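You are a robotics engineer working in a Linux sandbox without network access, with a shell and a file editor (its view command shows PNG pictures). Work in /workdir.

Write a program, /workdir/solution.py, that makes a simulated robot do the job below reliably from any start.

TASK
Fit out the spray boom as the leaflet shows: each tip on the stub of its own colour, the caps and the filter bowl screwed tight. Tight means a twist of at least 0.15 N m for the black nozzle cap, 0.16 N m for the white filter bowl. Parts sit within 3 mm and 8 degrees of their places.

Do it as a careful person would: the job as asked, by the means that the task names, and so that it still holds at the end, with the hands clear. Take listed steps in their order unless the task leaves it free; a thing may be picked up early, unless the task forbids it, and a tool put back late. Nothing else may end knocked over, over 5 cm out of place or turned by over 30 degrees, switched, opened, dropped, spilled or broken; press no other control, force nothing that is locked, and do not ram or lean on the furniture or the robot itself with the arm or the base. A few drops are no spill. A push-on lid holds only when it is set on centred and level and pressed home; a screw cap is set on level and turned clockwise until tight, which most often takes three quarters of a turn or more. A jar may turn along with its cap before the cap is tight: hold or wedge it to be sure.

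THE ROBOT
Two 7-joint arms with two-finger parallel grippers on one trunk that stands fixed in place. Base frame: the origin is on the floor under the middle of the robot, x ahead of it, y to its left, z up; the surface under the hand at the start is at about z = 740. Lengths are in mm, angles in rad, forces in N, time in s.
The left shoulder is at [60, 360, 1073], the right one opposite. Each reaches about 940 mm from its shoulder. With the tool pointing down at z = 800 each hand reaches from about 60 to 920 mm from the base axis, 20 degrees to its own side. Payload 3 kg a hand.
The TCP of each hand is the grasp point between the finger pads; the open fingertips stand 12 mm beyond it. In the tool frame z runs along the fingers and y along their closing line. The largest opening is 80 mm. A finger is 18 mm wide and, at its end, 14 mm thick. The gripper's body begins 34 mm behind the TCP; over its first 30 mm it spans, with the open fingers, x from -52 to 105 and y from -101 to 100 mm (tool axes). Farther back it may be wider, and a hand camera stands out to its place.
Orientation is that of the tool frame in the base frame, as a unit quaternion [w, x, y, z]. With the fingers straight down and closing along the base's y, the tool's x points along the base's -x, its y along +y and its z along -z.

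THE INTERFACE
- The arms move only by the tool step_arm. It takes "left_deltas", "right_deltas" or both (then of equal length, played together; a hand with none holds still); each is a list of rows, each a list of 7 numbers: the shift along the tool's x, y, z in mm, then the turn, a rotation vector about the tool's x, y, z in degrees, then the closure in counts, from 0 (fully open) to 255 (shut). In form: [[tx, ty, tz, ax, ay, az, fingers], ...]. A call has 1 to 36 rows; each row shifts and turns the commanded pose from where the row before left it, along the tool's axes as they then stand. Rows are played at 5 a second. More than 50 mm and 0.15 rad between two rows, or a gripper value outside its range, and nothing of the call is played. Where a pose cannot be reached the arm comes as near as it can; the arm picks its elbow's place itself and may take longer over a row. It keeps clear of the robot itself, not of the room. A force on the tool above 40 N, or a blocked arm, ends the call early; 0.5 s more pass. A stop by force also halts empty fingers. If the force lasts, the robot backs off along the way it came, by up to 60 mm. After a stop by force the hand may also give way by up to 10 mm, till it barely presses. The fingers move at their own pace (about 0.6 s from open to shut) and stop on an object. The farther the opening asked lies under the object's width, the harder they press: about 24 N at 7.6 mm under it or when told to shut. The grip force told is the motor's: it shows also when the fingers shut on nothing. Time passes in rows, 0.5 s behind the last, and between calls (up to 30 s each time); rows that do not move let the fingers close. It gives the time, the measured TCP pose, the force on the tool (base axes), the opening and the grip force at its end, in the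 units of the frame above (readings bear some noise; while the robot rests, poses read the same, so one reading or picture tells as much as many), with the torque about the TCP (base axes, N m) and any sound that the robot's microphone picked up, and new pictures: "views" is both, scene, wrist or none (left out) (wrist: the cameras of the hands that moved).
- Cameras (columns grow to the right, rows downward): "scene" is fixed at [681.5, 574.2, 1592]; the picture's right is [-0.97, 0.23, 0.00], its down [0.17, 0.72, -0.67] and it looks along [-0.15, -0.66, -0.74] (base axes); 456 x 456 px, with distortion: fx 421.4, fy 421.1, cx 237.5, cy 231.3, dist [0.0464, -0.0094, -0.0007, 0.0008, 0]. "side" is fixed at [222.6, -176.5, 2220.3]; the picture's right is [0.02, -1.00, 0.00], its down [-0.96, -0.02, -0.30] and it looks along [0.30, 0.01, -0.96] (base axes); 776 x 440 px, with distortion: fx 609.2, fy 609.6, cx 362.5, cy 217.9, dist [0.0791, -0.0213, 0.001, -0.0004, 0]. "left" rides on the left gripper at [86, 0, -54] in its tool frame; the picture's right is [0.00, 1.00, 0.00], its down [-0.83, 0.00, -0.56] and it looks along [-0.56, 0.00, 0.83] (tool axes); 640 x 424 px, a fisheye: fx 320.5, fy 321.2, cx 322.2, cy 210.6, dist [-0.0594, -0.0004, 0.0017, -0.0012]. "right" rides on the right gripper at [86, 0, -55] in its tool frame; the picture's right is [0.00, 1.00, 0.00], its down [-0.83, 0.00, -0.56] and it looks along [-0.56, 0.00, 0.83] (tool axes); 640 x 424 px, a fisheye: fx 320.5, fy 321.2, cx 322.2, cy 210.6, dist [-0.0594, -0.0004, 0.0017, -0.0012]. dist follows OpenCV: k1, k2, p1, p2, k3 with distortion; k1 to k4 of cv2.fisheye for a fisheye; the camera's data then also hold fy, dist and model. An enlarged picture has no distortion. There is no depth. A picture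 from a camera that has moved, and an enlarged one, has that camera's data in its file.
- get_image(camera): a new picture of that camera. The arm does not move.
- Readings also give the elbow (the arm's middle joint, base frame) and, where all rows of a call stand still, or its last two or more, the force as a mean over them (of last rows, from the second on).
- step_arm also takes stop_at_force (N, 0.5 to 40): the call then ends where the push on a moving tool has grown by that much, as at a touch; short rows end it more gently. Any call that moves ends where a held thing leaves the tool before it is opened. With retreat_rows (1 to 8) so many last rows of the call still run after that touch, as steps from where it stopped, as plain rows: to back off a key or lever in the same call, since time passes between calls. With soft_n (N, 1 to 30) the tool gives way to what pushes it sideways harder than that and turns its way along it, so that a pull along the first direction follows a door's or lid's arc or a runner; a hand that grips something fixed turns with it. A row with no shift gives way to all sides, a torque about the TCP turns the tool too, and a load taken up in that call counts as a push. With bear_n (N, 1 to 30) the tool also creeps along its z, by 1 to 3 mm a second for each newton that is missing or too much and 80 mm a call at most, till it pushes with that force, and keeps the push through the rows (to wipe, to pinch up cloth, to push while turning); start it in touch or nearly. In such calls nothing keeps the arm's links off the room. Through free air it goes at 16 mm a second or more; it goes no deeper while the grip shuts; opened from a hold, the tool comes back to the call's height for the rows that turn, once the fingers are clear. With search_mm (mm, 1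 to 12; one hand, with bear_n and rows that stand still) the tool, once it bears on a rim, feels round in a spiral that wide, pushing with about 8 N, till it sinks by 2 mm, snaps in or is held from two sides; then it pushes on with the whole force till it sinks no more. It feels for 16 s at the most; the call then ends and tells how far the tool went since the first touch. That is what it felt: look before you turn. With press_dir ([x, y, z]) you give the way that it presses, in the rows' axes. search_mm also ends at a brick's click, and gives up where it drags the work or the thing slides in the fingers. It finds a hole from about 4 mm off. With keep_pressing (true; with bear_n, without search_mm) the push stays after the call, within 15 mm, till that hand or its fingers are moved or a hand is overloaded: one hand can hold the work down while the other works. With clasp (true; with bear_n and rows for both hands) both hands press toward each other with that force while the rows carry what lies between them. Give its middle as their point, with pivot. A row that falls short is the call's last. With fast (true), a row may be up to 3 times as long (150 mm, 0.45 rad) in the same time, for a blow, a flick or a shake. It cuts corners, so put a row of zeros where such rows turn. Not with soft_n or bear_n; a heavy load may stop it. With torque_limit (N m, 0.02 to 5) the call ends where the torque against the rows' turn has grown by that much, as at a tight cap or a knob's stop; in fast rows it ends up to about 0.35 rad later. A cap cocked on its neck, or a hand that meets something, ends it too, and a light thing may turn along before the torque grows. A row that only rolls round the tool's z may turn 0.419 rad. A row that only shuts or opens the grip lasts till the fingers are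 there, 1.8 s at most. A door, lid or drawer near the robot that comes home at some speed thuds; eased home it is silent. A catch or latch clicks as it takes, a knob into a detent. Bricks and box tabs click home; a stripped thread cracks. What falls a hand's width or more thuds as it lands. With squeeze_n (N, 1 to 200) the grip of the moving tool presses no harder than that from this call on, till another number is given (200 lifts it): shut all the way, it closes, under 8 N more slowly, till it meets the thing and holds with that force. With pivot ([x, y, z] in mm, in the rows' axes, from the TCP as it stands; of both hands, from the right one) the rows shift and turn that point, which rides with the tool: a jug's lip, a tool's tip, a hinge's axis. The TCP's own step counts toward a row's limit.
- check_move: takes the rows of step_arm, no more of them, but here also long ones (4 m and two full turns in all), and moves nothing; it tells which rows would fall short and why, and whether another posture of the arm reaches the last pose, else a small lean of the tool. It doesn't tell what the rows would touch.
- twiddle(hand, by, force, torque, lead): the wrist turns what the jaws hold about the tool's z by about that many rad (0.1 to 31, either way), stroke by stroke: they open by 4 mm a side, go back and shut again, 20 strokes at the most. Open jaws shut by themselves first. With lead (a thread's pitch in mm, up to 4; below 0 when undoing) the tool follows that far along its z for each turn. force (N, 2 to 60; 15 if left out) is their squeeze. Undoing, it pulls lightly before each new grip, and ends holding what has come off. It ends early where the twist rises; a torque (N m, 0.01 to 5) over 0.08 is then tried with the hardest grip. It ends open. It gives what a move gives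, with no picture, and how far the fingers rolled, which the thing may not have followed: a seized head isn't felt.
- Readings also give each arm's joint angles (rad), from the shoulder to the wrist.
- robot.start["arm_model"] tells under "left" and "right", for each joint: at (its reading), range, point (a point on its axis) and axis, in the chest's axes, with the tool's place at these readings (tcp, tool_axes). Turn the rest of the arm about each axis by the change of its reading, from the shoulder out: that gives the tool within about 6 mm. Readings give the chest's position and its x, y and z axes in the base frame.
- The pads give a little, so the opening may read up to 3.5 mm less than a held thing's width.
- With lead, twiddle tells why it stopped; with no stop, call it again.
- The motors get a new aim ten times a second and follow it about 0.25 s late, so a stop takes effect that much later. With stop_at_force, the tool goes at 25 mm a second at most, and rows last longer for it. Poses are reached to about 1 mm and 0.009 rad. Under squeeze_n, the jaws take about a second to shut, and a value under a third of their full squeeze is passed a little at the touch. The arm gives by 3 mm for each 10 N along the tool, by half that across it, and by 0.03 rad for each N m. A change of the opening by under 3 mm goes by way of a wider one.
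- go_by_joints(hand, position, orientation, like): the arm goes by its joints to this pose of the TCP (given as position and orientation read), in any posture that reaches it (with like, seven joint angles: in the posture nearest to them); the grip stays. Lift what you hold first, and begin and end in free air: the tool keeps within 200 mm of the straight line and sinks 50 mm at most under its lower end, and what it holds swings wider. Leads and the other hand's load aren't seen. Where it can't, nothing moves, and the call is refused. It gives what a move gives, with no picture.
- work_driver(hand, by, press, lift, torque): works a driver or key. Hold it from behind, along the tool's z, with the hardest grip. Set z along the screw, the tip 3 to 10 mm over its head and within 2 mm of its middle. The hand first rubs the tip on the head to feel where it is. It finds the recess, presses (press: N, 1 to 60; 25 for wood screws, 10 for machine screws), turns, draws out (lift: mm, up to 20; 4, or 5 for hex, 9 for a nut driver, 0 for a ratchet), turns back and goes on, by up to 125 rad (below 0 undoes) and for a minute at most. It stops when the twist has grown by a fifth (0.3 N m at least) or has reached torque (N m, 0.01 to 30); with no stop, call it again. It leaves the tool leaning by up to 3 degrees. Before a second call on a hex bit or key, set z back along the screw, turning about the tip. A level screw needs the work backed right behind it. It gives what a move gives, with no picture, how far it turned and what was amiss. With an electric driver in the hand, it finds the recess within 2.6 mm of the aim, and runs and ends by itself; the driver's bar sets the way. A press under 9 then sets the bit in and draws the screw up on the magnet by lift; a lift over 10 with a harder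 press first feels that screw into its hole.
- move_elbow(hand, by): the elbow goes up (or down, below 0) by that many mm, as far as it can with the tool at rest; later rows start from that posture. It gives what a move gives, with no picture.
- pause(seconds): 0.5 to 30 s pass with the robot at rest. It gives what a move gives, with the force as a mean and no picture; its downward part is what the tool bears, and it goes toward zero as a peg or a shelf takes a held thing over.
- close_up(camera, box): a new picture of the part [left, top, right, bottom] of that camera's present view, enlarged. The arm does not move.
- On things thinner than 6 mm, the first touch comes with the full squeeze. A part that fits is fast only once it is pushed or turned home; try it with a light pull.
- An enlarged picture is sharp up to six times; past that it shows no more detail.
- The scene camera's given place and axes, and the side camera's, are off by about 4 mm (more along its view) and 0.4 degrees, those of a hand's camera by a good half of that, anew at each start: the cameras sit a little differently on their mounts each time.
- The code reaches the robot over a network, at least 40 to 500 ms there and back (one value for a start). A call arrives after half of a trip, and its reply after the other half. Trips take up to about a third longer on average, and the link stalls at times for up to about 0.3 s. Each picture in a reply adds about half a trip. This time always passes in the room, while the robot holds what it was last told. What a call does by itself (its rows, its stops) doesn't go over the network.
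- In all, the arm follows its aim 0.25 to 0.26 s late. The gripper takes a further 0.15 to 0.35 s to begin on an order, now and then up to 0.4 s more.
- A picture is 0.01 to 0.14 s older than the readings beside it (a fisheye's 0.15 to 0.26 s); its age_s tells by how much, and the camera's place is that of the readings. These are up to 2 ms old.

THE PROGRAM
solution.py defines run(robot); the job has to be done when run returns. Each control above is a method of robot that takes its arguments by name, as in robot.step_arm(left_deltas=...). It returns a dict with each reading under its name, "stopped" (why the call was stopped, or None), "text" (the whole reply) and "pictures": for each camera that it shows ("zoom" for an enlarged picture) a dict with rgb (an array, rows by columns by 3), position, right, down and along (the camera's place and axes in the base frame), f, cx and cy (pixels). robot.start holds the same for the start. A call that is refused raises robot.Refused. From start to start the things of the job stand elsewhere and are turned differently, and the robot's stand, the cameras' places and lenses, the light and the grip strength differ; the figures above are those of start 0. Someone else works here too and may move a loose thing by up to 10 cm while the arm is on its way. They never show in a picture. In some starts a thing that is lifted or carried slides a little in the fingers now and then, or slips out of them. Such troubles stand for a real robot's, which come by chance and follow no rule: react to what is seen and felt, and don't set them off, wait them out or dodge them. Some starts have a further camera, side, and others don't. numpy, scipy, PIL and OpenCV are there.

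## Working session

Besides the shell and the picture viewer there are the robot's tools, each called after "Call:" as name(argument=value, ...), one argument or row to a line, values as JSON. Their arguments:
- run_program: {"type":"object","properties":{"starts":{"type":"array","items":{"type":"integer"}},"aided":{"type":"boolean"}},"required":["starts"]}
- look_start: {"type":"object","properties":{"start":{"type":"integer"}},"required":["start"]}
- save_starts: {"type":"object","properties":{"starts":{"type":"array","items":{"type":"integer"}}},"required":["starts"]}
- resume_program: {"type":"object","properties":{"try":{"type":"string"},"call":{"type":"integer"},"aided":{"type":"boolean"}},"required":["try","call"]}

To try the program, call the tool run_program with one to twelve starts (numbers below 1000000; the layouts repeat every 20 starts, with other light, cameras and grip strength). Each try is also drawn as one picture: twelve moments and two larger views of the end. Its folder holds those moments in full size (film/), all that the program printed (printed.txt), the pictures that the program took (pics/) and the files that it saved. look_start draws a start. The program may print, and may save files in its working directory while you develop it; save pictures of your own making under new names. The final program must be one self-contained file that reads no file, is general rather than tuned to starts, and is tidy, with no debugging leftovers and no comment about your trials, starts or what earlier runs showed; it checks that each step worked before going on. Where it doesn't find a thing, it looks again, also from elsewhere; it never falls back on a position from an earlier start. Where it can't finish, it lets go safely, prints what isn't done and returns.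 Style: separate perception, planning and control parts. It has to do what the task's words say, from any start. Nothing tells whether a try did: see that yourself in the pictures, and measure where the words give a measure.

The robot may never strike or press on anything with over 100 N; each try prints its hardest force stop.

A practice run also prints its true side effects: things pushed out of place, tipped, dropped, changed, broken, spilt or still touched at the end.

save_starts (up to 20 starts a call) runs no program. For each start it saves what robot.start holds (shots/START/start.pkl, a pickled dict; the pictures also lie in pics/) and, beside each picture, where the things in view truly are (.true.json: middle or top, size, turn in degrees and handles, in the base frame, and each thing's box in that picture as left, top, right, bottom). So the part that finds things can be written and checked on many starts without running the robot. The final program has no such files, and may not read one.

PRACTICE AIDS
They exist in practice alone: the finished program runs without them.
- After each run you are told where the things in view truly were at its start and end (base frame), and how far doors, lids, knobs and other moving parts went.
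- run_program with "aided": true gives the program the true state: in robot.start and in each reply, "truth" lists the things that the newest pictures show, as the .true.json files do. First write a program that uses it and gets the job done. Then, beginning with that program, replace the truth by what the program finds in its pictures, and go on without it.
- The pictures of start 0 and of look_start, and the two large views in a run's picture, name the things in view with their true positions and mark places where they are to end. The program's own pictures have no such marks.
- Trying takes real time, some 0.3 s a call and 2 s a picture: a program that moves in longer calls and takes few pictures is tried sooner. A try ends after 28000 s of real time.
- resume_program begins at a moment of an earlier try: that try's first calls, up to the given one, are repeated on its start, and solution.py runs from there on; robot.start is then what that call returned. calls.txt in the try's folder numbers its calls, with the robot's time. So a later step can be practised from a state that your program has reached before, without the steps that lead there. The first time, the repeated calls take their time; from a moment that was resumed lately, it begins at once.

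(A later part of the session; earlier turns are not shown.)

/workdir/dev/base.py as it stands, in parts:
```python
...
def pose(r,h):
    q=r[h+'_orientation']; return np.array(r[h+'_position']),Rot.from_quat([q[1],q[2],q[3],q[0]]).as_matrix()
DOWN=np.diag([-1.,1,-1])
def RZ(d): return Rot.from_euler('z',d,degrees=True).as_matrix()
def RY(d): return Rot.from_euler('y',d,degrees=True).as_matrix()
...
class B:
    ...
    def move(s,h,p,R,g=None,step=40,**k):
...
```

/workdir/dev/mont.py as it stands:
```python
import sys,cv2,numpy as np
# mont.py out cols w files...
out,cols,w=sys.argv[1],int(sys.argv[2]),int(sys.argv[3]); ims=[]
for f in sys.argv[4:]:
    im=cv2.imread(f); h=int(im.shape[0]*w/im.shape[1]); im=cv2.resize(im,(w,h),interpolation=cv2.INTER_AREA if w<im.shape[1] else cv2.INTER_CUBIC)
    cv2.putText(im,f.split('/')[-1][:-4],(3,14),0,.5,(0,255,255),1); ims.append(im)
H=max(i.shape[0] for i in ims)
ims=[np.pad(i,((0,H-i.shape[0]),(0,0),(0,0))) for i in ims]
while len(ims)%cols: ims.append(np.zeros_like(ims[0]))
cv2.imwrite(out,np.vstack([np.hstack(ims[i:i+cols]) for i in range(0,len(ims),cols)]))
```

Call:
run_program(
  starts=[0],
)

```text
start 0: the program ran to its end; ended at 122 s after 118 calls; force stops 0; side effects: none; picture: runs/006_start0/film.png
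truly, at the start (base frame, mm): white nozzle strainer middle [556.0, 291.0, 753.0], turned -171.0 degrees; brass swirl core middle [674.0, 263.0, 766.0], turned -79.0 degrees; green nozzle tip middle [604.0, -283.0, 748.0], turned 124.0 degrees; white nozzle strainer middle [554.0, 104.0, 753.0], turned 9.0 degrees; brass swirl core middle [683.0, 218.0, 766.0], turned -79.0 degrees; yellow nozzle tip middle [588.0, -36.0, 748.0], turned 121.0 degrees; white nozzle strainer middle [484.0, 53.0, 753.0], turned -52.0 degrees; brass swirl core middle [692.0, 173.0, 766.0], turned -79.0 degrees; red nozzle tip middle [617.0, -617.0, 748.0], turned -71.0 degrees; white nozzle strainer middle [577.0, 144.0, 753.0], turned -161.0 degrees; brass swirl core middle [700.0, 128.0, 766.0], turned -79.0 degrees; blue nozzle tip middle [707.0, -299.0, 748.0], turned -74.0 degrees; orange filter screen middle [588.0, 36.0, 762.0], turned -105.0 degrees; black nozzle cap middle [727.0, -201.0, 751.0], turned 145.0 degrees; black nozzle cap middle [476.0, -402.0, 751.0], turned -101.0 degrees; black nozzle cap middle [866.0, -247.0, 751.0], turned -99.0 degrees
truly, at the end (base frame, mm): white nozzle strainer middle [556.0, 291.0, 753.0], turned -171.0 degrees; brass swirl core middle [674.0, 263.0, 766.0], turned -79.0 degrees; green nozzle tip middle [604.0, -283.0, 748.0], turned 124.0 degrees; white nozzle strainer middle [554.0, 104.0, 753.0], turned 9.0 degrees; brass swirl core middle [683.0, 218.0, 766.0], turned -79.0 degrees; yellow nozzle tip middle [588.0, -36.0, 748.0], turned 121.0 degrees; white nozzle strainer middle [484.0, 53.0, 753.0], turned -52.0 degrees; brass swirl core middle [692.0, 173.0, 766.0], turned -79.0 degrees; red nozzle tip middle [617.0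, -617.0, 748.0], turned -71.0 degrees; white nozzle strainer middle [577.0, 144.0, 753.0], turned -161.0 degrees; brass swirl core middle [700.0, 128.0, 766.0], turned -79.0 degrees; blue nozzle tip middle [707.0, -299.0, 748.0], turned -74.0 degrees; orange filter screen middle [588.0, 36.0, 762.0], turned -105.0 degrees; black nozzle cap middle [727.0, -201.0, 751.0], turned 145.0 degrees; black nozzle cap middle [476.0, -402.0, 751.0], turned -101.0 degrees; black nozzle cap middle [866.0, -247.0, 751.0], turned -99.0 degrees
0.1, 0.2, -0.2] [0.04, -0.01, 0.0] 80.2 0.1 None
58.5 left [ 500.  300. 1000.] [653.7, 44.7, 886.1] [-0.001, -0.687, 0.727, 0.001] [0.3, -0.8, -0.5] [-0.04, 0.0, -0.01] 80.2 0.1 None
60.1 right [ 600. -300.  950.] [600.3, -299.9, 949.4] [-0.002, 0.0, 1.0, -0.001] [-0.5, -0.5, 0.4] [0.04, 0.0, 0.03] 80.0 0.1 None
61.5 right [ 647.8 -198.   886.6] [649.1, -198.0, 886.2] [0.001, 0.002, 1.0, 0.001] [-0.1, 0.6, 0.6] [0.05, -0.03, 0.02] 80.0 0.1 None
65.9 right [ 657.  -207.2  886.6] [656.6, -206.9, 886.7] [0.0, 0.708, -0.706, 0.001] [-0.2, 0.4, 0.0] [0.03, -0.04, 0.0] 80.0 0.2 None
71.6 right [ 652.4 -190.   886.6] [653.1, -191.0, 887.2] [-0.003, 0.501, 0.866, 0.001] [0.4, 0.5, 0.1] [0.0, 0.0, -0.01] 80.0 0.0 None
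75.4 right [ 685.3 -198.   882.4] [684.6, -198.7, 882.7] [-0.217, 0.001, 0.976, -0.001] [-0.2, -0.8, 0.4] [0.01, 0.0, -0.03] 80.0 0.1 None
79.0 right [ 605.7 -198.   870.4] [605.6, -196.5, 870.0] [0.26, -0.004, 0.965, 0.003] [0.3, 0.8, -0.9] [-0.1, -0.03, -0.02] 80.0 0.0 None
82.0 right [ 647.8 -270.   886.6] [646.5, -268.9, 887.2] [0.0, -0.002, 1.0, -0.001] [0.1, 0.4, 0.5] [0.01, -0.02, -0.03] 80.0 0.1 None
86.3 right [ 657.  -279.2  886.6] [657.5, -279.6, 886.3] [0.001, 0.708, -0.706, -0.001] [0.8, -0.6, 0.3] [0.01, 0.05, 0.0] 80.0 0.1 None
92.1 right [ 652.4 -262.   886.6] [652.3, -261.9, 887.3] [0.001, 0.502, 0.865, 0.001] [0.2, 0.0, -0.7] [0.04, 0.0, 0.03] 80.0 0.0 None
95.9 right [ 685.3 -270.   882.4] [685.5, -270.8, 882.7] [-0.218, 0.001, 0.976, 0.002] [0.2, -0.6, 0.2] [0.02, 0.02, 0.03] 80.0 0.1 None
99.5 right [ 605.7 -270.   870.4] [604.5, -270.3, 870.3] [0.258, 0.0, 0.966, 0.003] [0.8, -1.2, -1.4] [0.03, -0.05, -0.02] 80.0 0.1 None
102.6 right [ 444.4 -402.   870.8] [444.7, -402.0, 870.4] [0.003, -0.001, 1.0, 0.0] [0.2, 0.3, -0.1] [0.0, -0.01, -0.01] 80.0 0.0 None
105.4 right [ 498.  -402.   872.9] [497.7, -402.7, 873.1] [-0.216, 0.0, 0.976, -0.001] [0.0, -0.5, 0.2] [-0.02, -0.01, 0.04] 80.0 0.0 None
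111.2 right [ 396.7 -402.   846.2] [396.2, -402.1, 846.1] [0.216, 0.0, 0.976, 0.0] [0.6, 0.1, 1.0] [0.0, 0.01, -0.03] 80.0 0.1 None
115.1 right [ 738.4 -562.   884.8] [738.4, -562.0, 885.7] [-0.004, -0.001, 1.0, -0.002] [-0.2, 0.0, -1.1] [-0.04, -0.01, 0.02] 80.0 0.0 None
117.8 right [ 792.  -562.   886.9] [774.2, -562.2, 886.9] [-0.145, 0.0, 0.989, -0.003] [-0.3, 0.3, 0.8] [0.01, 0.0, -0.01] 80.0 0.2 None
121.1 right [ 690.7 -562.   860.2] [690.6, -561.7, 860.1] [0.217, -0.001, 0.976, 0.003] [-0.1, -0.3, -0.8] [0.01, 0.0, 0.01] 80.0 0.0 None
```

```bash
cd /workdir; ls runs/006_start0/; python3 dev/mont.py dev/m.png 8 250 runs/006_start0/pics/*zoom.png
```

```text
D.pkl
calls.txt
film
film.png
pics
printed.txt
solution.py
```

View /workdir/dev/m.png

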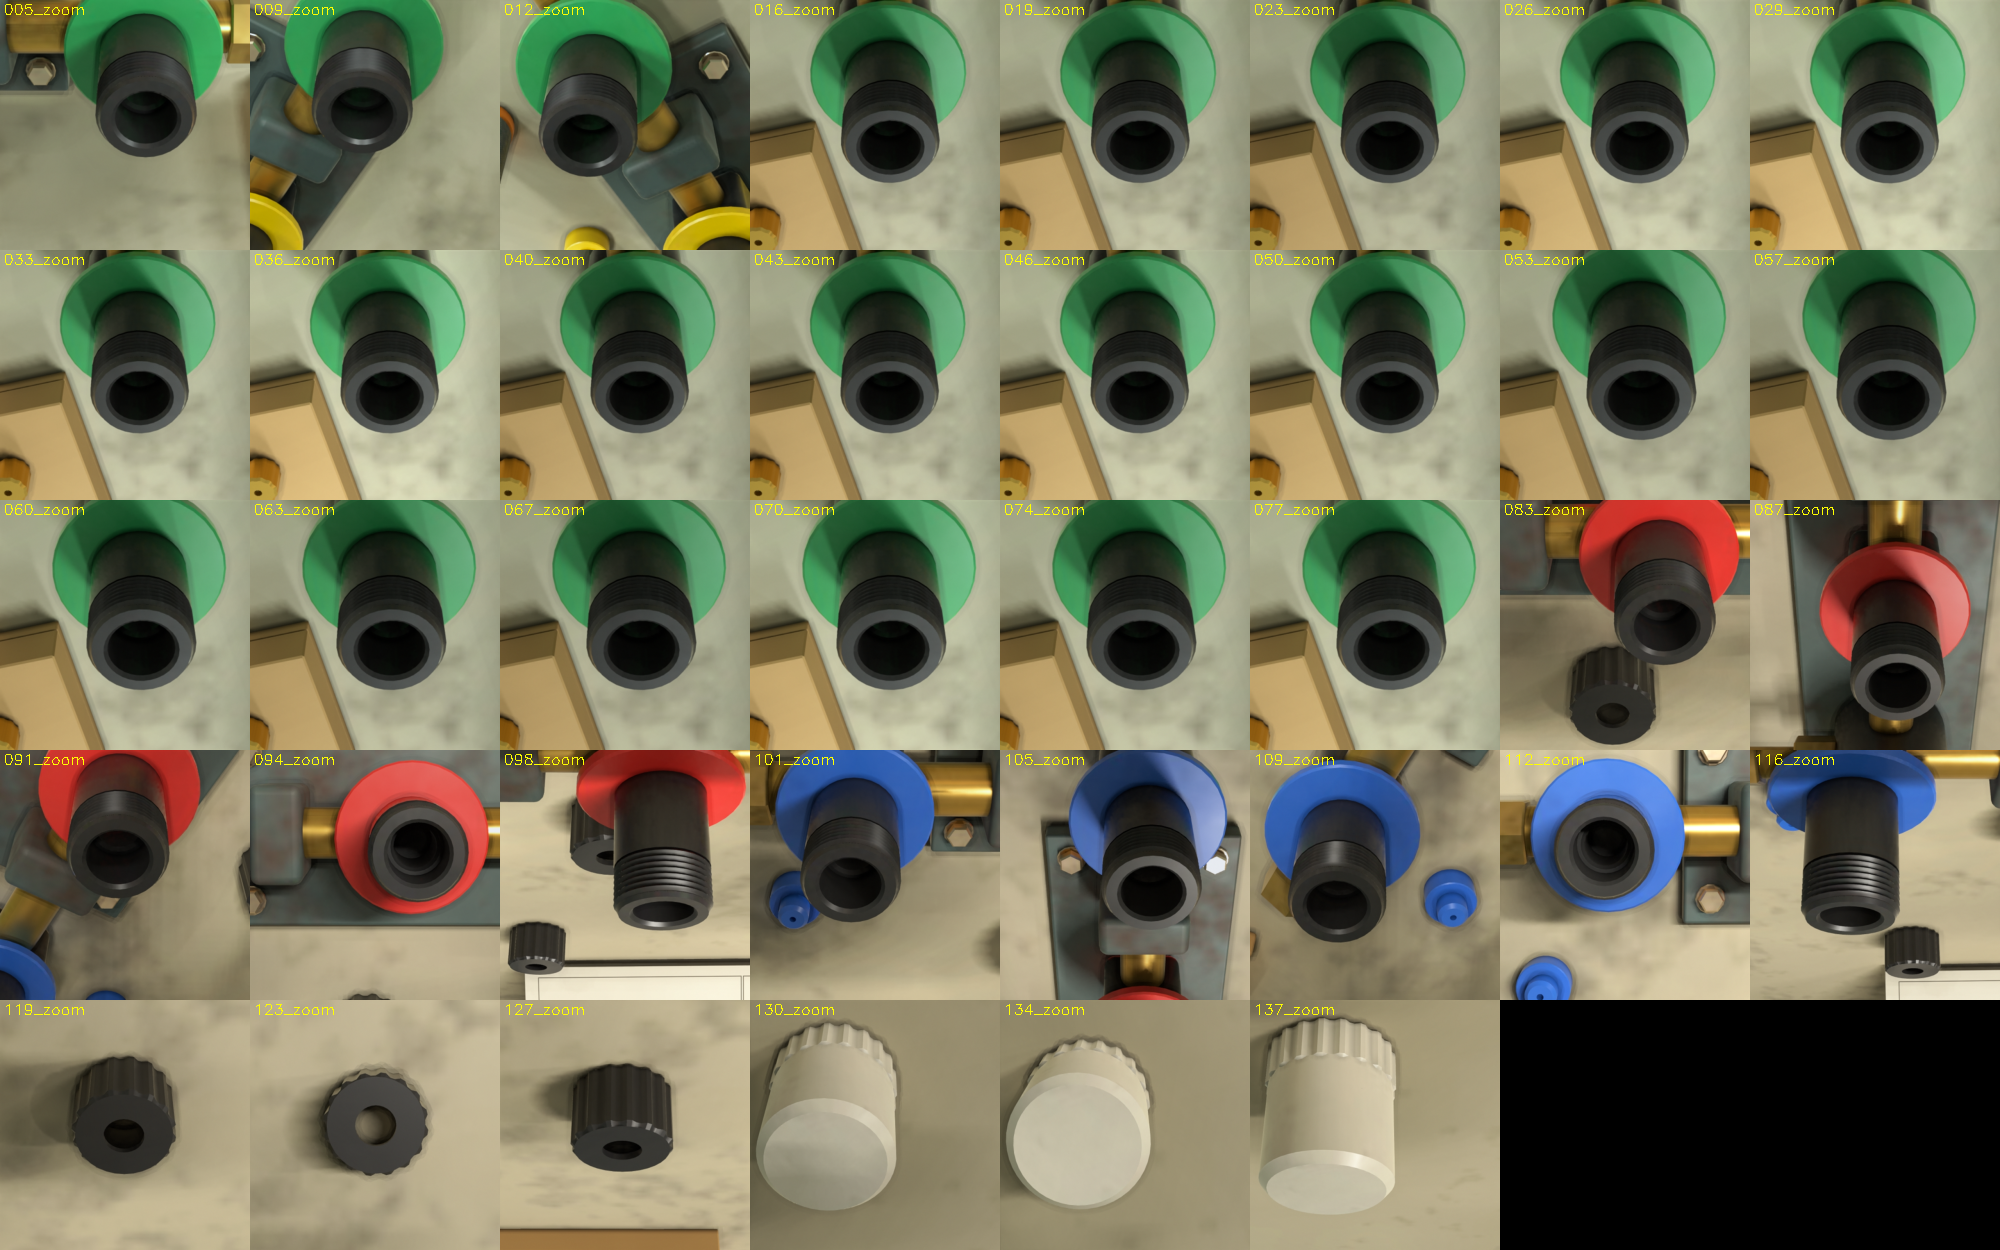

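```bash
cd /workdir; head -30 runs/006_start0/printed.txt; python3 -c "
import pickle
D=pickle.load(open('runs/006_start0/D.pkl','rb'))
for i in (2,3,4): print(D[i][4]['text']); print()
"; head -20 runs/006_start0/calls.txt
```

```text
1.3 left [600. 100. 950.] [601.3, 99.3, 950.3] [-0.001, 0.0, 1.0, 0.0] [-0.1, -0.2, 1.0] [0.02, -0.02, 0.01] 80.2 0.1 None
2.5 right [ 500. -450. 1000.] [499.6, -449.8, 1000.3] [0.001, -0.001, 1.0, 0.001] [0.1, -0.7, 0.2] [-0.02, -0.03, -0.04] 80.0 0.0 None
3.7 left [647.8  50.  886.6] [646.8, 50.2, 886.8] [-0.001, 0.0, 1.0, 0.001] [-1.1, -1.0, -1.1] [0.0, -0.02, -0.01] 80.2 0.1 None
7.3 left [652.4  58.  886.6] [650.8, 57.1, 887.1] [0.0, 0.5, 0.866, 0.003] [-0.3, 0.0, 0.1] [0.03, -0.02, -0.01] 80.2 0.0 None
10.8 left [661.6  58.  886.6] [661.7, 58.5, 886.3] [0.0, 0.868, 0.497, -0.003] [0.2, -0.6, 0.3] [-0.01, -0.01, 0.0] 80.2 0.0 None
17.1 left [652.4  42.  886.6] [653.9, 45.5, 886.0] [-0.001, -0.687, 0.727, 0.001] [0.0, -0.2, 0.4] [0.0, -0.02, -0.02] 80.2 0.1 None
19.2 left [685.3  50.  882.4] [653.7, 45.2, 885.9] [-0.001, -0.687, 0.727, 0.002] [-0.6, 0.1, -0.9] [-0.01, -0.01, 0.01] 80.2 0.0 None
21.4 left [605.7  50.  870.4] [653.6, 44.8, 886.0] [-0.001, -0.687, 0.727, 0.001] [0.0, 0.5, -0.2] [0.0, -0.01, -0.02] 80.2 0.0 None
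23.6 left [597.4  50.  961.3] [653.7, 44.8, 886.1] [-0.001, -0.687, 0.727, 0.001] [-0.2, -0.6, 0.0] [0.04, 0.02, 0.0] 80.2 0.1 None
25.8 left [657.   86.4 869.4] [653.7, 44.7, 886.2] [-0.001, -0.687, 0.727, 0.001] [0.6, 0.0, -0.1] [0.01, 0.02, 0.0] 80.2 0.1 None
28.0 left [ 647.8 -110.   886.6] [653.7, 44.7, 886.1] [-0.001, -0.687, 0.727, 0.001] [0.3, 0.5, 1.0] [0.0, 0.01, 0.0] 80.2 0.1 None
30.1 left [ 657.  -100.8  886.6] [653.7, 44.7, 886.1] [-0.001, -0.687, 0.727, 0.001] [0.0, 0.7, 0.3] [0.0, 0.0, -0.02] 80.2 0.0 None
32.3 left [ 685.3 -110.   882.4] [653.7, 44.7, 886.2] [-0.001, -0.687, 0.727, 0.001] [-1.2, -0.5, -0.8] [-0.03, 0.01, 0.01] 80.2 0.0 None
34.4 left [ 605.7 -110.   870.4] [653.7, 44.8, 886.1] [-0.001, -0.687, 0.727, 0.001] [0.1, 0.4, -0.2] [-0.01, -0.01, 0.03] 80.2 0.1 None
36.8 left [647.8 -22.  886.6] [653.7, 44.7, 886.2] [-0.001, -0.687, 0.727, 0.001] [-0.1, 0.3, 0.0] [-0.01, 0.0, 0.0] 80.2 0.0 None
38.9 left [657.  -12.8 886.6] [653.7, 44.8, 886.1] [-0.001, -0.687, 0.727, 0.001] [0.9, -0.5, -0.5] [-0.01, -0.04, 0.03] 80.2 0.1 None
41.1 left [522.4 104.  872.8] [653.7, 44.7, 886.2] [-0.001, -0.687, 0.727, 0.001] [0.2, 0.3, -1.0] [0.01, -0.02, 0.03] 80.2 0.1 None
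43.2 left [576.  104.  874.9] [653.7, 44.7, 886.1] [-0.001, -0.687, 0.727, 0.001] [0.2, 0.2, 0.3] [0.02, -0.01, 0.04] 80.2 0.0 None
45.5 left [556.4  36.  881.8] [653.7, 44.8, 886.1] [-0.001, -0.687, 0.727, 0.001] [0.4, 0.5, 0.6] [0.02, 0.0, 0.01] 80.2 0.1 None
47.7 left [610.   36.  883.9] [653.7, 44.7, 886.1] [-0.001, -0.687, 0.727, 0.001] [-0.1, 0.3, -0.4] [-0.02, 0.0, -0.03] 80.2 0.1 None
49.9 left [556.4 -36.  867.8] [653.7, 44.7, 886.2] [-0.001, -0.687, 0.727, 0.001] [-0.2, -0.2, -0.4] [0.01, 0.0, 0.02] 80.2 0.0 None
52.0 left [610.  -36.  869.9] [653.7, 44.7, 886.1] [-0.001, -0.687, 0.727, 0.001] [0.0, -0.6, -0.1] [0.02, 0.02, 0.04] 80.2 0.0 None
54.1 left [651.4 218.  885.8] [653.7, 44.7, 886.1] [-0.001, -0.687, 0.727, 0.001] [0.2, -0.4, 0.1] [0.02, -0.01, 0.0] 80.2 0.1 None
56.3 left [705.  218.  887.9] [653.7, 44.7, 886.2] [-0.001, -0.687, 0.727, 0.001] [-0.1, 0.2, -0.2] [0.04, -0.01, 0.0] 80.2 0.1 None
58.5 left [ 500.  300. 1000.] [653.7, 44.7, 886.1] [-0.001, -0.687, 0.727, 0.001] [0.3, -0.8, -0.5] [-0.04, 0.0, -0.01] 80.2 0.1 None
60.1 right [ 600. -300.  950.] [600.3, -299.9, 949.4] [-0.002, 0.0, 1.0, -0.001] [-0.5, -0.5, 0.4] [0.04, 0.0, 0.03] 80.0 0.1 None
61.5 right [ 647.8 -198.   886.6] [649.1, -198.0, 886.2] [0.001, 0.002, 1.0, 0.001] [-0.1, 0.6, 0.6] [0.05, -0.03, 0.02] 80.0 0.1 None
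65.9 right [ 657.  -207.2  886.6] [656.6, -206.9, 886.7] [0.0, 0.708, -0.706, 0.001] [-0.2, 0.4, 0.0] [0.03, -0.04, 0.0] 80.0 0.2 None
71.6 right [ 652.4 -190.   886.6] [653.1, -191.0, 887.2] [-0.003, 0.501, 0.866, 0.001] [0.4, 0.5, 0.1] [0.0, 0.0, -0.01] 80.0 0.0 None
75.4 right [ 685.3 -198.   882.4] [684.6, -198.7, 882.7] [-0.217, 0.001, 0.976, -0.001] [-0.2, -0.8, 0.4] [0.01, 0.0, -0.03] 80.0 0.1 None
clock: 11.9
left_position: [661.6, 58.4, 886.5]
left_orientation: [0.001, 0.867, 0.498, -0.002]
left_force: [-0.6, 0.6, 0.1]
left_mean force: [0.04, -0.09, -0.21]
left_ft_torque: [0.01, 0.03, 0.03]
left_opening: 80.2
left_grip_force: 0.2
left_joint angles: [0.07, 0.648, 0.456, 1.702, -0.346, 0.874, -1.428]
left_elbow: [306.6, 304.1, 1280.9]
right_position: [499.9, -449.9, 999.9]
right_orientation: [0.0, 0.0, 1.0, 0.0]
right_force: [-0.2, 1.3, -0.4]
right_mean force: [-0.16, 0.12, -0.21]
right_ft_torque: [0.01, 0.01, -0.02]
right_opening: 80.0
right_grip_force: 0.1
right_joint angles: [-0.141, -0.199, -0.059, 2.492, -0.016, 0.846, -0.19]
right_elbow: [75.7, -368.7, 1397.8]
chest position: [-0.0, 0.1, 1072.7]
chest axes: [[1.0, 0.0, 0.0], [0.0, 1.0, 0.0], [0.0, 0.0, 1.0]]

clock: 18.2
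left_position: [653.7, 45.2, 886.0]
left_orientation: [-0.001, -0.687, 0.727, 0.002]
left_force: [-0.1, 0.0, 0.5]
left_mean force: [0.22, -0.19, -0.1]
left_ft_torque: [-0.01, -0.03, -0.01]
left_opening: 80.2
left_grip_force: 0.1
left_joint angles: [-0.489, 1.485, 1.545, 1.616, -1.484, 1.543, -3.644]
left_elbow: [376.0, 434.0, 1097.2]
right_position: [499.8, -450.1, 1000.1]
right_orientation: [0.0, 0.0, 1.0, 0.0]
right_force: [-0.4, 0.3, -0.1]
right_mean force: [0.03, -0.04, -0.02]
right_ft_torque: [-0.03, 0.04, 0.0]
right_opening: 80.0
right_grip_force: 0.1
right_joint angles: [-0.141, -0.199, -0.061, 2.492, -0.016, 0.848, -0.19]
right_elbow: [75.7, -368.7, 1397.8]
chest position: [-0.0, 0.1, 1072.7]
chest axes: [[1.0, 0.0, 0.0], [0.0, 1.0, 0.0], [0.0, 0.0, 1.0]]

clock: 20.3
left_position: [653.7, 45.2, 885.9]
left_orientation: [-0.001, -0.687, 0.727, 0.002]
left_force: [0.6, 0.4, 0.4]
left_mean force: [0.23, -0.16, -0.15]
left_ft_torque: [0.01, 0.0, 0.0]
left_opening: 80.2
left_grip_force: 0.1
left_joint angles: [-0.489, 1.485, 1.545, 1.616, -1.484, 1.543, -3.644]
left_elbow: [376.0, 434.0, 1097.2]
right_position: [499.8, -450.0, 1000.0]
right_orientation: [0.0, 0.0, 1.0, 0.0]
right_force: [-0.8, -0.4, -0.3]
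right_mean force: [0.1, 0.07, 0.13]
right_ft_torque: [0.0, 0.01, 0.01]
right_opening: 80.0
right_grip_force: 0.0
right_joint angles: [-0.141, -0.199, -0.061, 2.492, -0.016, 0.848, -0.19]
right_elbow: [75.7, -368.7, 1397.8]
chest position: [-0.0, 0.1, 1072.7]
chest axes: [[1.0, 0.0, 0.0], [0.0, 1.0, 0.0], [0.0, 0.0, 1.0]]

1 1.3 s step_arm
2 2.5 s step_arm
3 3.7 s step_arm
4 4.8 s pause
5 5.0 s close_up
6 7.3 s step_arm
7 8.4 s pause
8 8.5 s close_up
9 10.8 s step_arm
10 11.9 s pause
11 12.1 s close_up
12 17.1 s step_arm
13 18.2 s pause
14 18.3 s close_up
15 19.2 s step_arm
16 20.3 s pause
17 20.4 s close_up
18 21.4 s step_arm
19 22.6 s pause
20 22.7 s close_up
```

```bash
cd /workdir; P=runs/006_start0/pics; python3 dev/mont.py dev/m.png 3 640 $P/016_zoom.png $P/112_zoom.png $P/116_zoom.png $P/098_zoom.png $P/137_zoom.png $P/127_zoom.png
```

```text
(no output)
```

View /workdir/dev/m.png

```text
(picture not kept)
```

```bash
cd /workdir; cat dev/base.py > solution.py; cat >> solution.py <<'E'
def run(robot):
    b=B(robot); D=[]; yy={'left':0,'right':0}
    def look(h,P,yaw,tilt,dist,half=54,tag=''):
        R=RZ(yaw)@RY(tilt)@DOWN
        campos=np.array(P)-dist*(R@np.array([-.56,0,.83]))
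        p=campos-R@np.array([86,0,-54.5])
        if abs(yaw-yy[h])>100: b.move(h,pose(b.r,h)[0],RZ((yaw+yy[h])/2)@DOWN)
        yy[h]=yaw
        b.move(h,p,R)
        b.r=robot.pause(seconds=0.5)
        r=robot.close_up(camera=h,box=[322-half,211-half,322+half,211+half])
        D.append((tag,h,P,r['pictures']['zoom'],{k:v for k,v in b.r.items() if k!='pictures'}))
    h='left'
    b.move(h,[600,100,950],DOWN)
    b.move('right',[500,-450,1000],DOWN)
    G=[653,48,800];Y=[653,-26,800];F=[655,-110,800]
    for yaw,tilt,dist in((0,0,190),(-60,0,190),(-120,0,190),(-170,0,190),(-90,-25,190),(60,0,190),(0,25,190),(0,-35,190),(0,0,280)):
        look(h,G,yaw,tilt,dist,60,'green')
    for yaw,tilt,dist in((0,0,190),(-90,0,190),(0,25,190),(0,-35,190)):
        look(h,F,yaw,tilt,dist,60,'neck')
    for yaw,tilt,dist in((0,0,190),(-90,0,190)):
        look(h,Y,yaw,tilt,dist,60,'yellow')
    for tag,P in (('strainer',[554,104,753]),('screen',[588,36,762]),('tip',[588,-36,748]),('core',[683,218,766])):
        for yaw,tilt,dist in((0,0,210),(0,25,210),(0,-35,240)): look(h,P,yaw,tilt,dist,54,tag)
    pickle.dump(D,open('D.pkl','wb'))
E
```

```text
(no output)
```

Call:
run_program(
  starts=[0],
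)

```text
start 0: the program ran to its end; ended at 104 s after 84 calls; force stops 0; side effects: none; picture: runs/007_start0/film.png
truly, at the start (base frame, mm): white nozzle strainer middle [556.0, 291.0, 753.0], turned -171.0 degrees; brass swirl core middle [674.0, 263.0, 766.0], turned -79.0 degrees; green nozzle tip middle [604.0, -283.0, 748.0], turned 124.0 degrees; white nozzle strainer middle [554.0, 104.0, 753.0], turned 9.0 degrees; brass swirl core middle [683.0, 218.0, 766.0], turned -79.0 degrees; yellow nozzle tip middle [588.0, -36.0, 748.0], turned 121.0 degrees; white nozzle strainer middle [484.0, 53.0, 753.0], turned -52.0 degrees; brass swirl core middle [692.0, 173.0, 766.0], turned -79.0 degrees; red nozzle tip middle [617.0, -617.0, 748.0], turned -71.0 degrees; white nozzle strainer middle [577.0, 144.0, 753.0], turned -161.0 degrees; brass swirl core middle [700.0, 128.0, 766.0], turned -79.0 degrees; blue nozzle tip middle [707.0, -299.0, 748.0], turned -74.0 degrees; orange filter screen middle [588.0, 36.0, 762.0], turned -105.0 degrees; black nozzle cap middle [727.0, -201.0, 751.0], turned 145.0 degrees; black nozzle cap middle [476.0, -402.0, 751.0], turned -101.0 degrees; black nozzle cap middle [866.0, -247.0, 751.0], turned -99.0 degrees
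truly, at the end (base frame, mm): white nozzle strainer middle [556.0, 291.0, 753.0], turned -171.0 degrees; brass swirl core middle [674.0, 263.0, 766.0], turned -79.0 degrees; green nozzle tip middle [604.0, -283.0, 748.0], turned 124.0 degrees; white nozzle strainer middle [554.0, 104.0, 753.0], turned 9.0 degrees; brass swirl core middle [683.0, 218.0, 766.0], turned -79.0 degrees; yellow nozzle tip middle [588.0, -36.0, 748.0], turned 121.0 degrees; white nozzle strainer middle [484.0, 53.0, 753.0], turned -52.0 degrees; brass swirl core middle [692.0, 173.0, 766.0], turned -79.0 degrees; red nozzle tip middle [617.0, -617.0, 748.0], turned -71.0 degrees; white nozzle strainer middle [577.0, 144.0, 753.0], turned -161.0 degrees; brass swirl core middle [700.0, 128.0, 766.0], turned -79.0 degrees; blue nozzle tip middle [707.0, -299.0, 748.0], turned -74.0 degrees; orange filter screen middle [588.0, 36.0, 762.0], turned -105.0 degrees; black nozzle cap middle [727.0, -201.0, 751.0], turned 145.0 degrees; black nozzle cap middle [476.0, -402.0, 751.0], turned -101.0 degrees; black nozzle cap middle [866.0, -247.0, 751.0], turned -99.0 degrees
one
36.5 left [582.2  48.  977.9] [580.4, 48.8, 977.2] [0.001, -0.002, 1.0, -0.001] [-0.2, 0.4, -0.7] [0.01, -0.03, 0.02] 80.2 0.1 None
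39.5 left [ 634.6 -110.   903.2] [634.9, -110.0, 904.1] [0.0, -0.002, 1.0, 0.0] [-0.2, 0.0, 0.3] [-0.03, 0.0, 0.01] 80.2 0.0 None
43.8 left [655.  -89.6 903.2] [654.7, -89.9, 902.9] [0.001, 0.709, 0.705, -0.001] [-0.2, 0.2, 0.5] [0.02, 0.0, 0.02] 80.2 0.0 None
47.1 left [ 680.1 -110.   902.2] [665.7, -98.4, 902.8] [-0.109, 0.412, 0.905, 0.001] [0.5, -0.3, -0.4] [0.01, 0.02, 0.02] 80.2 0.1 None
51.3 left [ 579.1 -110.   872.8] [578.8, -111.3, 872.4] [0.3, -0.003, 0.954, 0.0] [-1.1, -0.3, -0.2] [0.02, -0.04, 0.01] 80.2 0.1 None
54.4 left [632.6 -26.  903.2] [632.4, -24.5, 902.9] [0.002, -0.003, 1.0, 0.001] [1.1, 0.1, 0.1] [0.01, -0.02, -0.01] 80.2 0.1 None
58.7 left [653.   -5.6 903.2] [652.4, -6.2, 903.7] [0.0, 0.71, 0.705, -0.002] [0.1, -0.2, -0.2] [-0.03, 0.0, 0.0] 80.2 0.1 None
63.2 left [522.4 104.  872.8] [523.1, 103.7, 872.5] [0.002, 0.0, 1.0, 0.001] [-0.6, 0.1, -0.2] [-0.03, -0.01, 0.01] 80.2 0.0 None
66.0 left [576.  104.  874.9] [575.8, 103.4, 874.8] [-0.219, 0.0, 0.976, 0.0] [-1.1, -0.4, 0.0] [0.03, -0.02, -0.04] 80.2 0.0 None
70.6 left [431.4 104.  843.8] [431.4, 105.8, 843.9] [0.3, 0.002, 0.954, 0.002] [-0.5, -0.2, -0.3] [0.03, -0.01, -0.01] 80.2 0.0 None
74.6 left [556.4  36.  881.8] [555.0, 34.8, 882.4] [0.0, 0.0, 1.0, -0.001] [-0.2, 0.2, 0.3] [-0.02, 0.03, -0.01] 80.2 0.0 None
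77.4 left [610.   36.  883.9] [610.6, 36.5, 882.5] [-0.216, -0.001, 0.976, 0.0] [-0.4, -0.2, 0.3] [0.05, -0.03, -0.04] 80.2 0.1 None
82.0 left [465.4  36.  852.8] [466.5, 36.2, 855.2] [0.3, 0.003, 0.954, 0.0] [-0.2, 0.2, 0.4] [-0.01, 0.0, -0.01] 80.2 0.1 None
85.8 left [556.4 -36.  867.8] [555.2, -35.7, 867.6] [0.001, -0.003, 1.0, -0.001] [-0.2, 0.8, 0.4] [0.01, 0.04, 0.01] 80.2 0.0 None
88.6 left [610.  -36.  869.9] [609.2, -36.3, 869.5] [-0.218, 0.002, 0.976, -0.001] [0.0, 0.5, 0.4] [0.05, -0.03, 0.0] 80.2 0.1 None
92.1 left [465.4 -36.  838.8] [464.8, -34.0, 838.7] [0.3, -0.001, 0.954, -0.001] [1.2, 1.1, 0.3] [-0.04, 0.05, -0.01] 80.2 0.1 None
95.9 left [651.4 218.  885.8] [651.2, 217.0, 886.4] [-0.001, 0.002, 1.0, -0.001] [0.0, -0.8, 0.3] [0.05, 0.0, 0.03] 80.2 0.1 None
98.6 left [705.  218.  887.9] [706.2, 218.0, 887.8] [-0.216, -0.001, 0.976, -0.002] [0.3, -0.3, 0.1] [-0.03, -0.02, 0.0] 80.2 0.0 None
103.0 left [560.4 218.  856.8] [560.8, 217.7, 857.0] [0.3, 0.003, 0.954, -0.003] [0.3, -0.2, 0.1] [0.0, -0.02, -0.02] 80.2 0.0 None
```

```bash
cd /workdir; python3 dev/mont.py dev/m.png 7 285 runs/007_start0/pics/*zoom.png; cat > dev/fit0.py <<'E'
import numpy as np, cv2, pickle
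from scipy.spatial.transform import Rotation as Rot
from scipy.optimize import least_squares
def unit(v): return v/np.linalg.norm(v,axis=-1,keepdims=True)
class View:
    def __init__(s,pic):
        s.pic=pic; s.rgb=pic['rgb']; s.img=cv2.GaussianBlur(s.rgb.astype(np.float32),(0,0),1.0)
        s.p0=np.array(pic['position']); s.R0=Rot.from_matrix(np.c_[pic['right'],pic['down'],pic['along']]).as_matrix()
        s.set(np.zeros(6))
    def set(s,d): s.p=s.p0+s.R0@d[:3]; s.R=s.R0@Rot.from_rotvec(d[3:]*1e-2).as_matrix()
    def proj(s,X):
        c=(X-s.p)@s.R
        return c[...,:2]/c[...,2:]*s.pic['f']+[s.pic['cx'],s.pic['cy']]
    def strength(s,u,n,offs):
        pts=u[:,None]+n[:,None]*offs[None,:,None]
        v=cv2.remap(s.img,pts[...,0].astype(np.float32),pts[...,1].astype(np.float32),cv2.INTER_LINEAR,borderMode=cv2.BORDER_REPLICATE)
        v=np.sqrt(v+5)*16
        return np.linalg.norm(np.gradient(v,axis=1),axis=2)
def occluded(poly,c,X,eye):
    d=unit(eye-X); t=np.geomspace(.6,80,60)
    P=X[:,None]+d[:,None]*t[None,:,None]-c
    r=np.hypot(P[...,0],P[...,1]); z=P[...,2]
    m=np.zeros((1400,400),np.uint8); cv2.fillPoly(m,[np.int32(np.array(poly)*10+[0,700])],1); m=cv2.erode(m,np.ones((3,3)))
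    return m[np.clip(z*10+700,0,1399).astype(int),np.clip(r*10,0,399).astype(int)].any(1)
def circ(c,r,z,a): return c+np.c_[r*np.cos(a),r*np.sin(a),z+0*a]
E
cat > dev/ba0.py <<'E'
from fit0 import *
D=pickle.load(open('../runs/007_start0/D.pkl','rb'))
V=[(d[0],View(d[3])) for d in D if d[0] in('green','yellow')]
# rough triangulation by ring colour
for tag in('green','yellow'):
    A=np.zeros((3,3));b=np.zeros(3)
    for t,v in V:
        if t!=tag: continue
        g=v.rgb.astype(float); 
        dark=(g.max(2)<22).astype(np.uint8); 
        hsv=cv2.cvtColor(v.rgb,cv2.COLOR_RGB2HSV)
        m=((hsv[...,1]>110)&(abs(hsv[...,0].astype(int)-(70 if tag=='green' else 26))<(15 if tag=='green' else 4))&(hsv[...,2]>50)).astype(np.uint8)
        cs,_=cv2.findContours(m,0,1); c=max(cs,key=cv2.contourArea); x,y,w,h=cv2.boundingRect(c)
        hull=cv2.convexHull(c)[:,0]; pts=c[:,0]
        on=[p for p in pts if cv2.pointPolygonTest(hull,(float(p[0]),float(p[1])),True)<1.5]
        e=cv2.fitEllipse(np.array(on)); u=np.array(e[0])
        d=unit(v.R@np.r_[(u-[v.pic['cx'],v.pic['cy']])/v.pic['f'],1]); M=np.eye(3)-np.outer(d,d); A+=M;b+=M@v.p
        print(tag,np.round(e[1]),v.pic['f'],np.round(v.p))
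    print(tag,np.linalg.solve(A,b))
E
cd dev; python3 ba0.py
```

```text
green [325. 360.] 1661.8 [547.  48. 957.]
green [296. 372.] 1661.8 [598. 140. 959.]
green [317. 365.] 1661.8 [707. 140. 957.]
green [315. 355.] 1661.8 [757.  67. 958.]
green [222. 398.] 1661.8 [653. 211. 898.]
green [312. 349.] 1661.8 [599. -43. 958.]
green [350. 354.] 1661.8 [623.  48. 988.]
green [209. 384.] 1661.8 [477.  48. 868.]
green [220. 247.] 1661.8 [ 494.   49. 1032.]
green [649.1968486   55.5841062  774.20852935]
yellow [287. 571.] 1661.8 [547. -25. 957.]
yellow [317. 356.] 1661.8 [653.  80. 958.]
yellow [648.80596766 -32.34429026 769.79742656]
```

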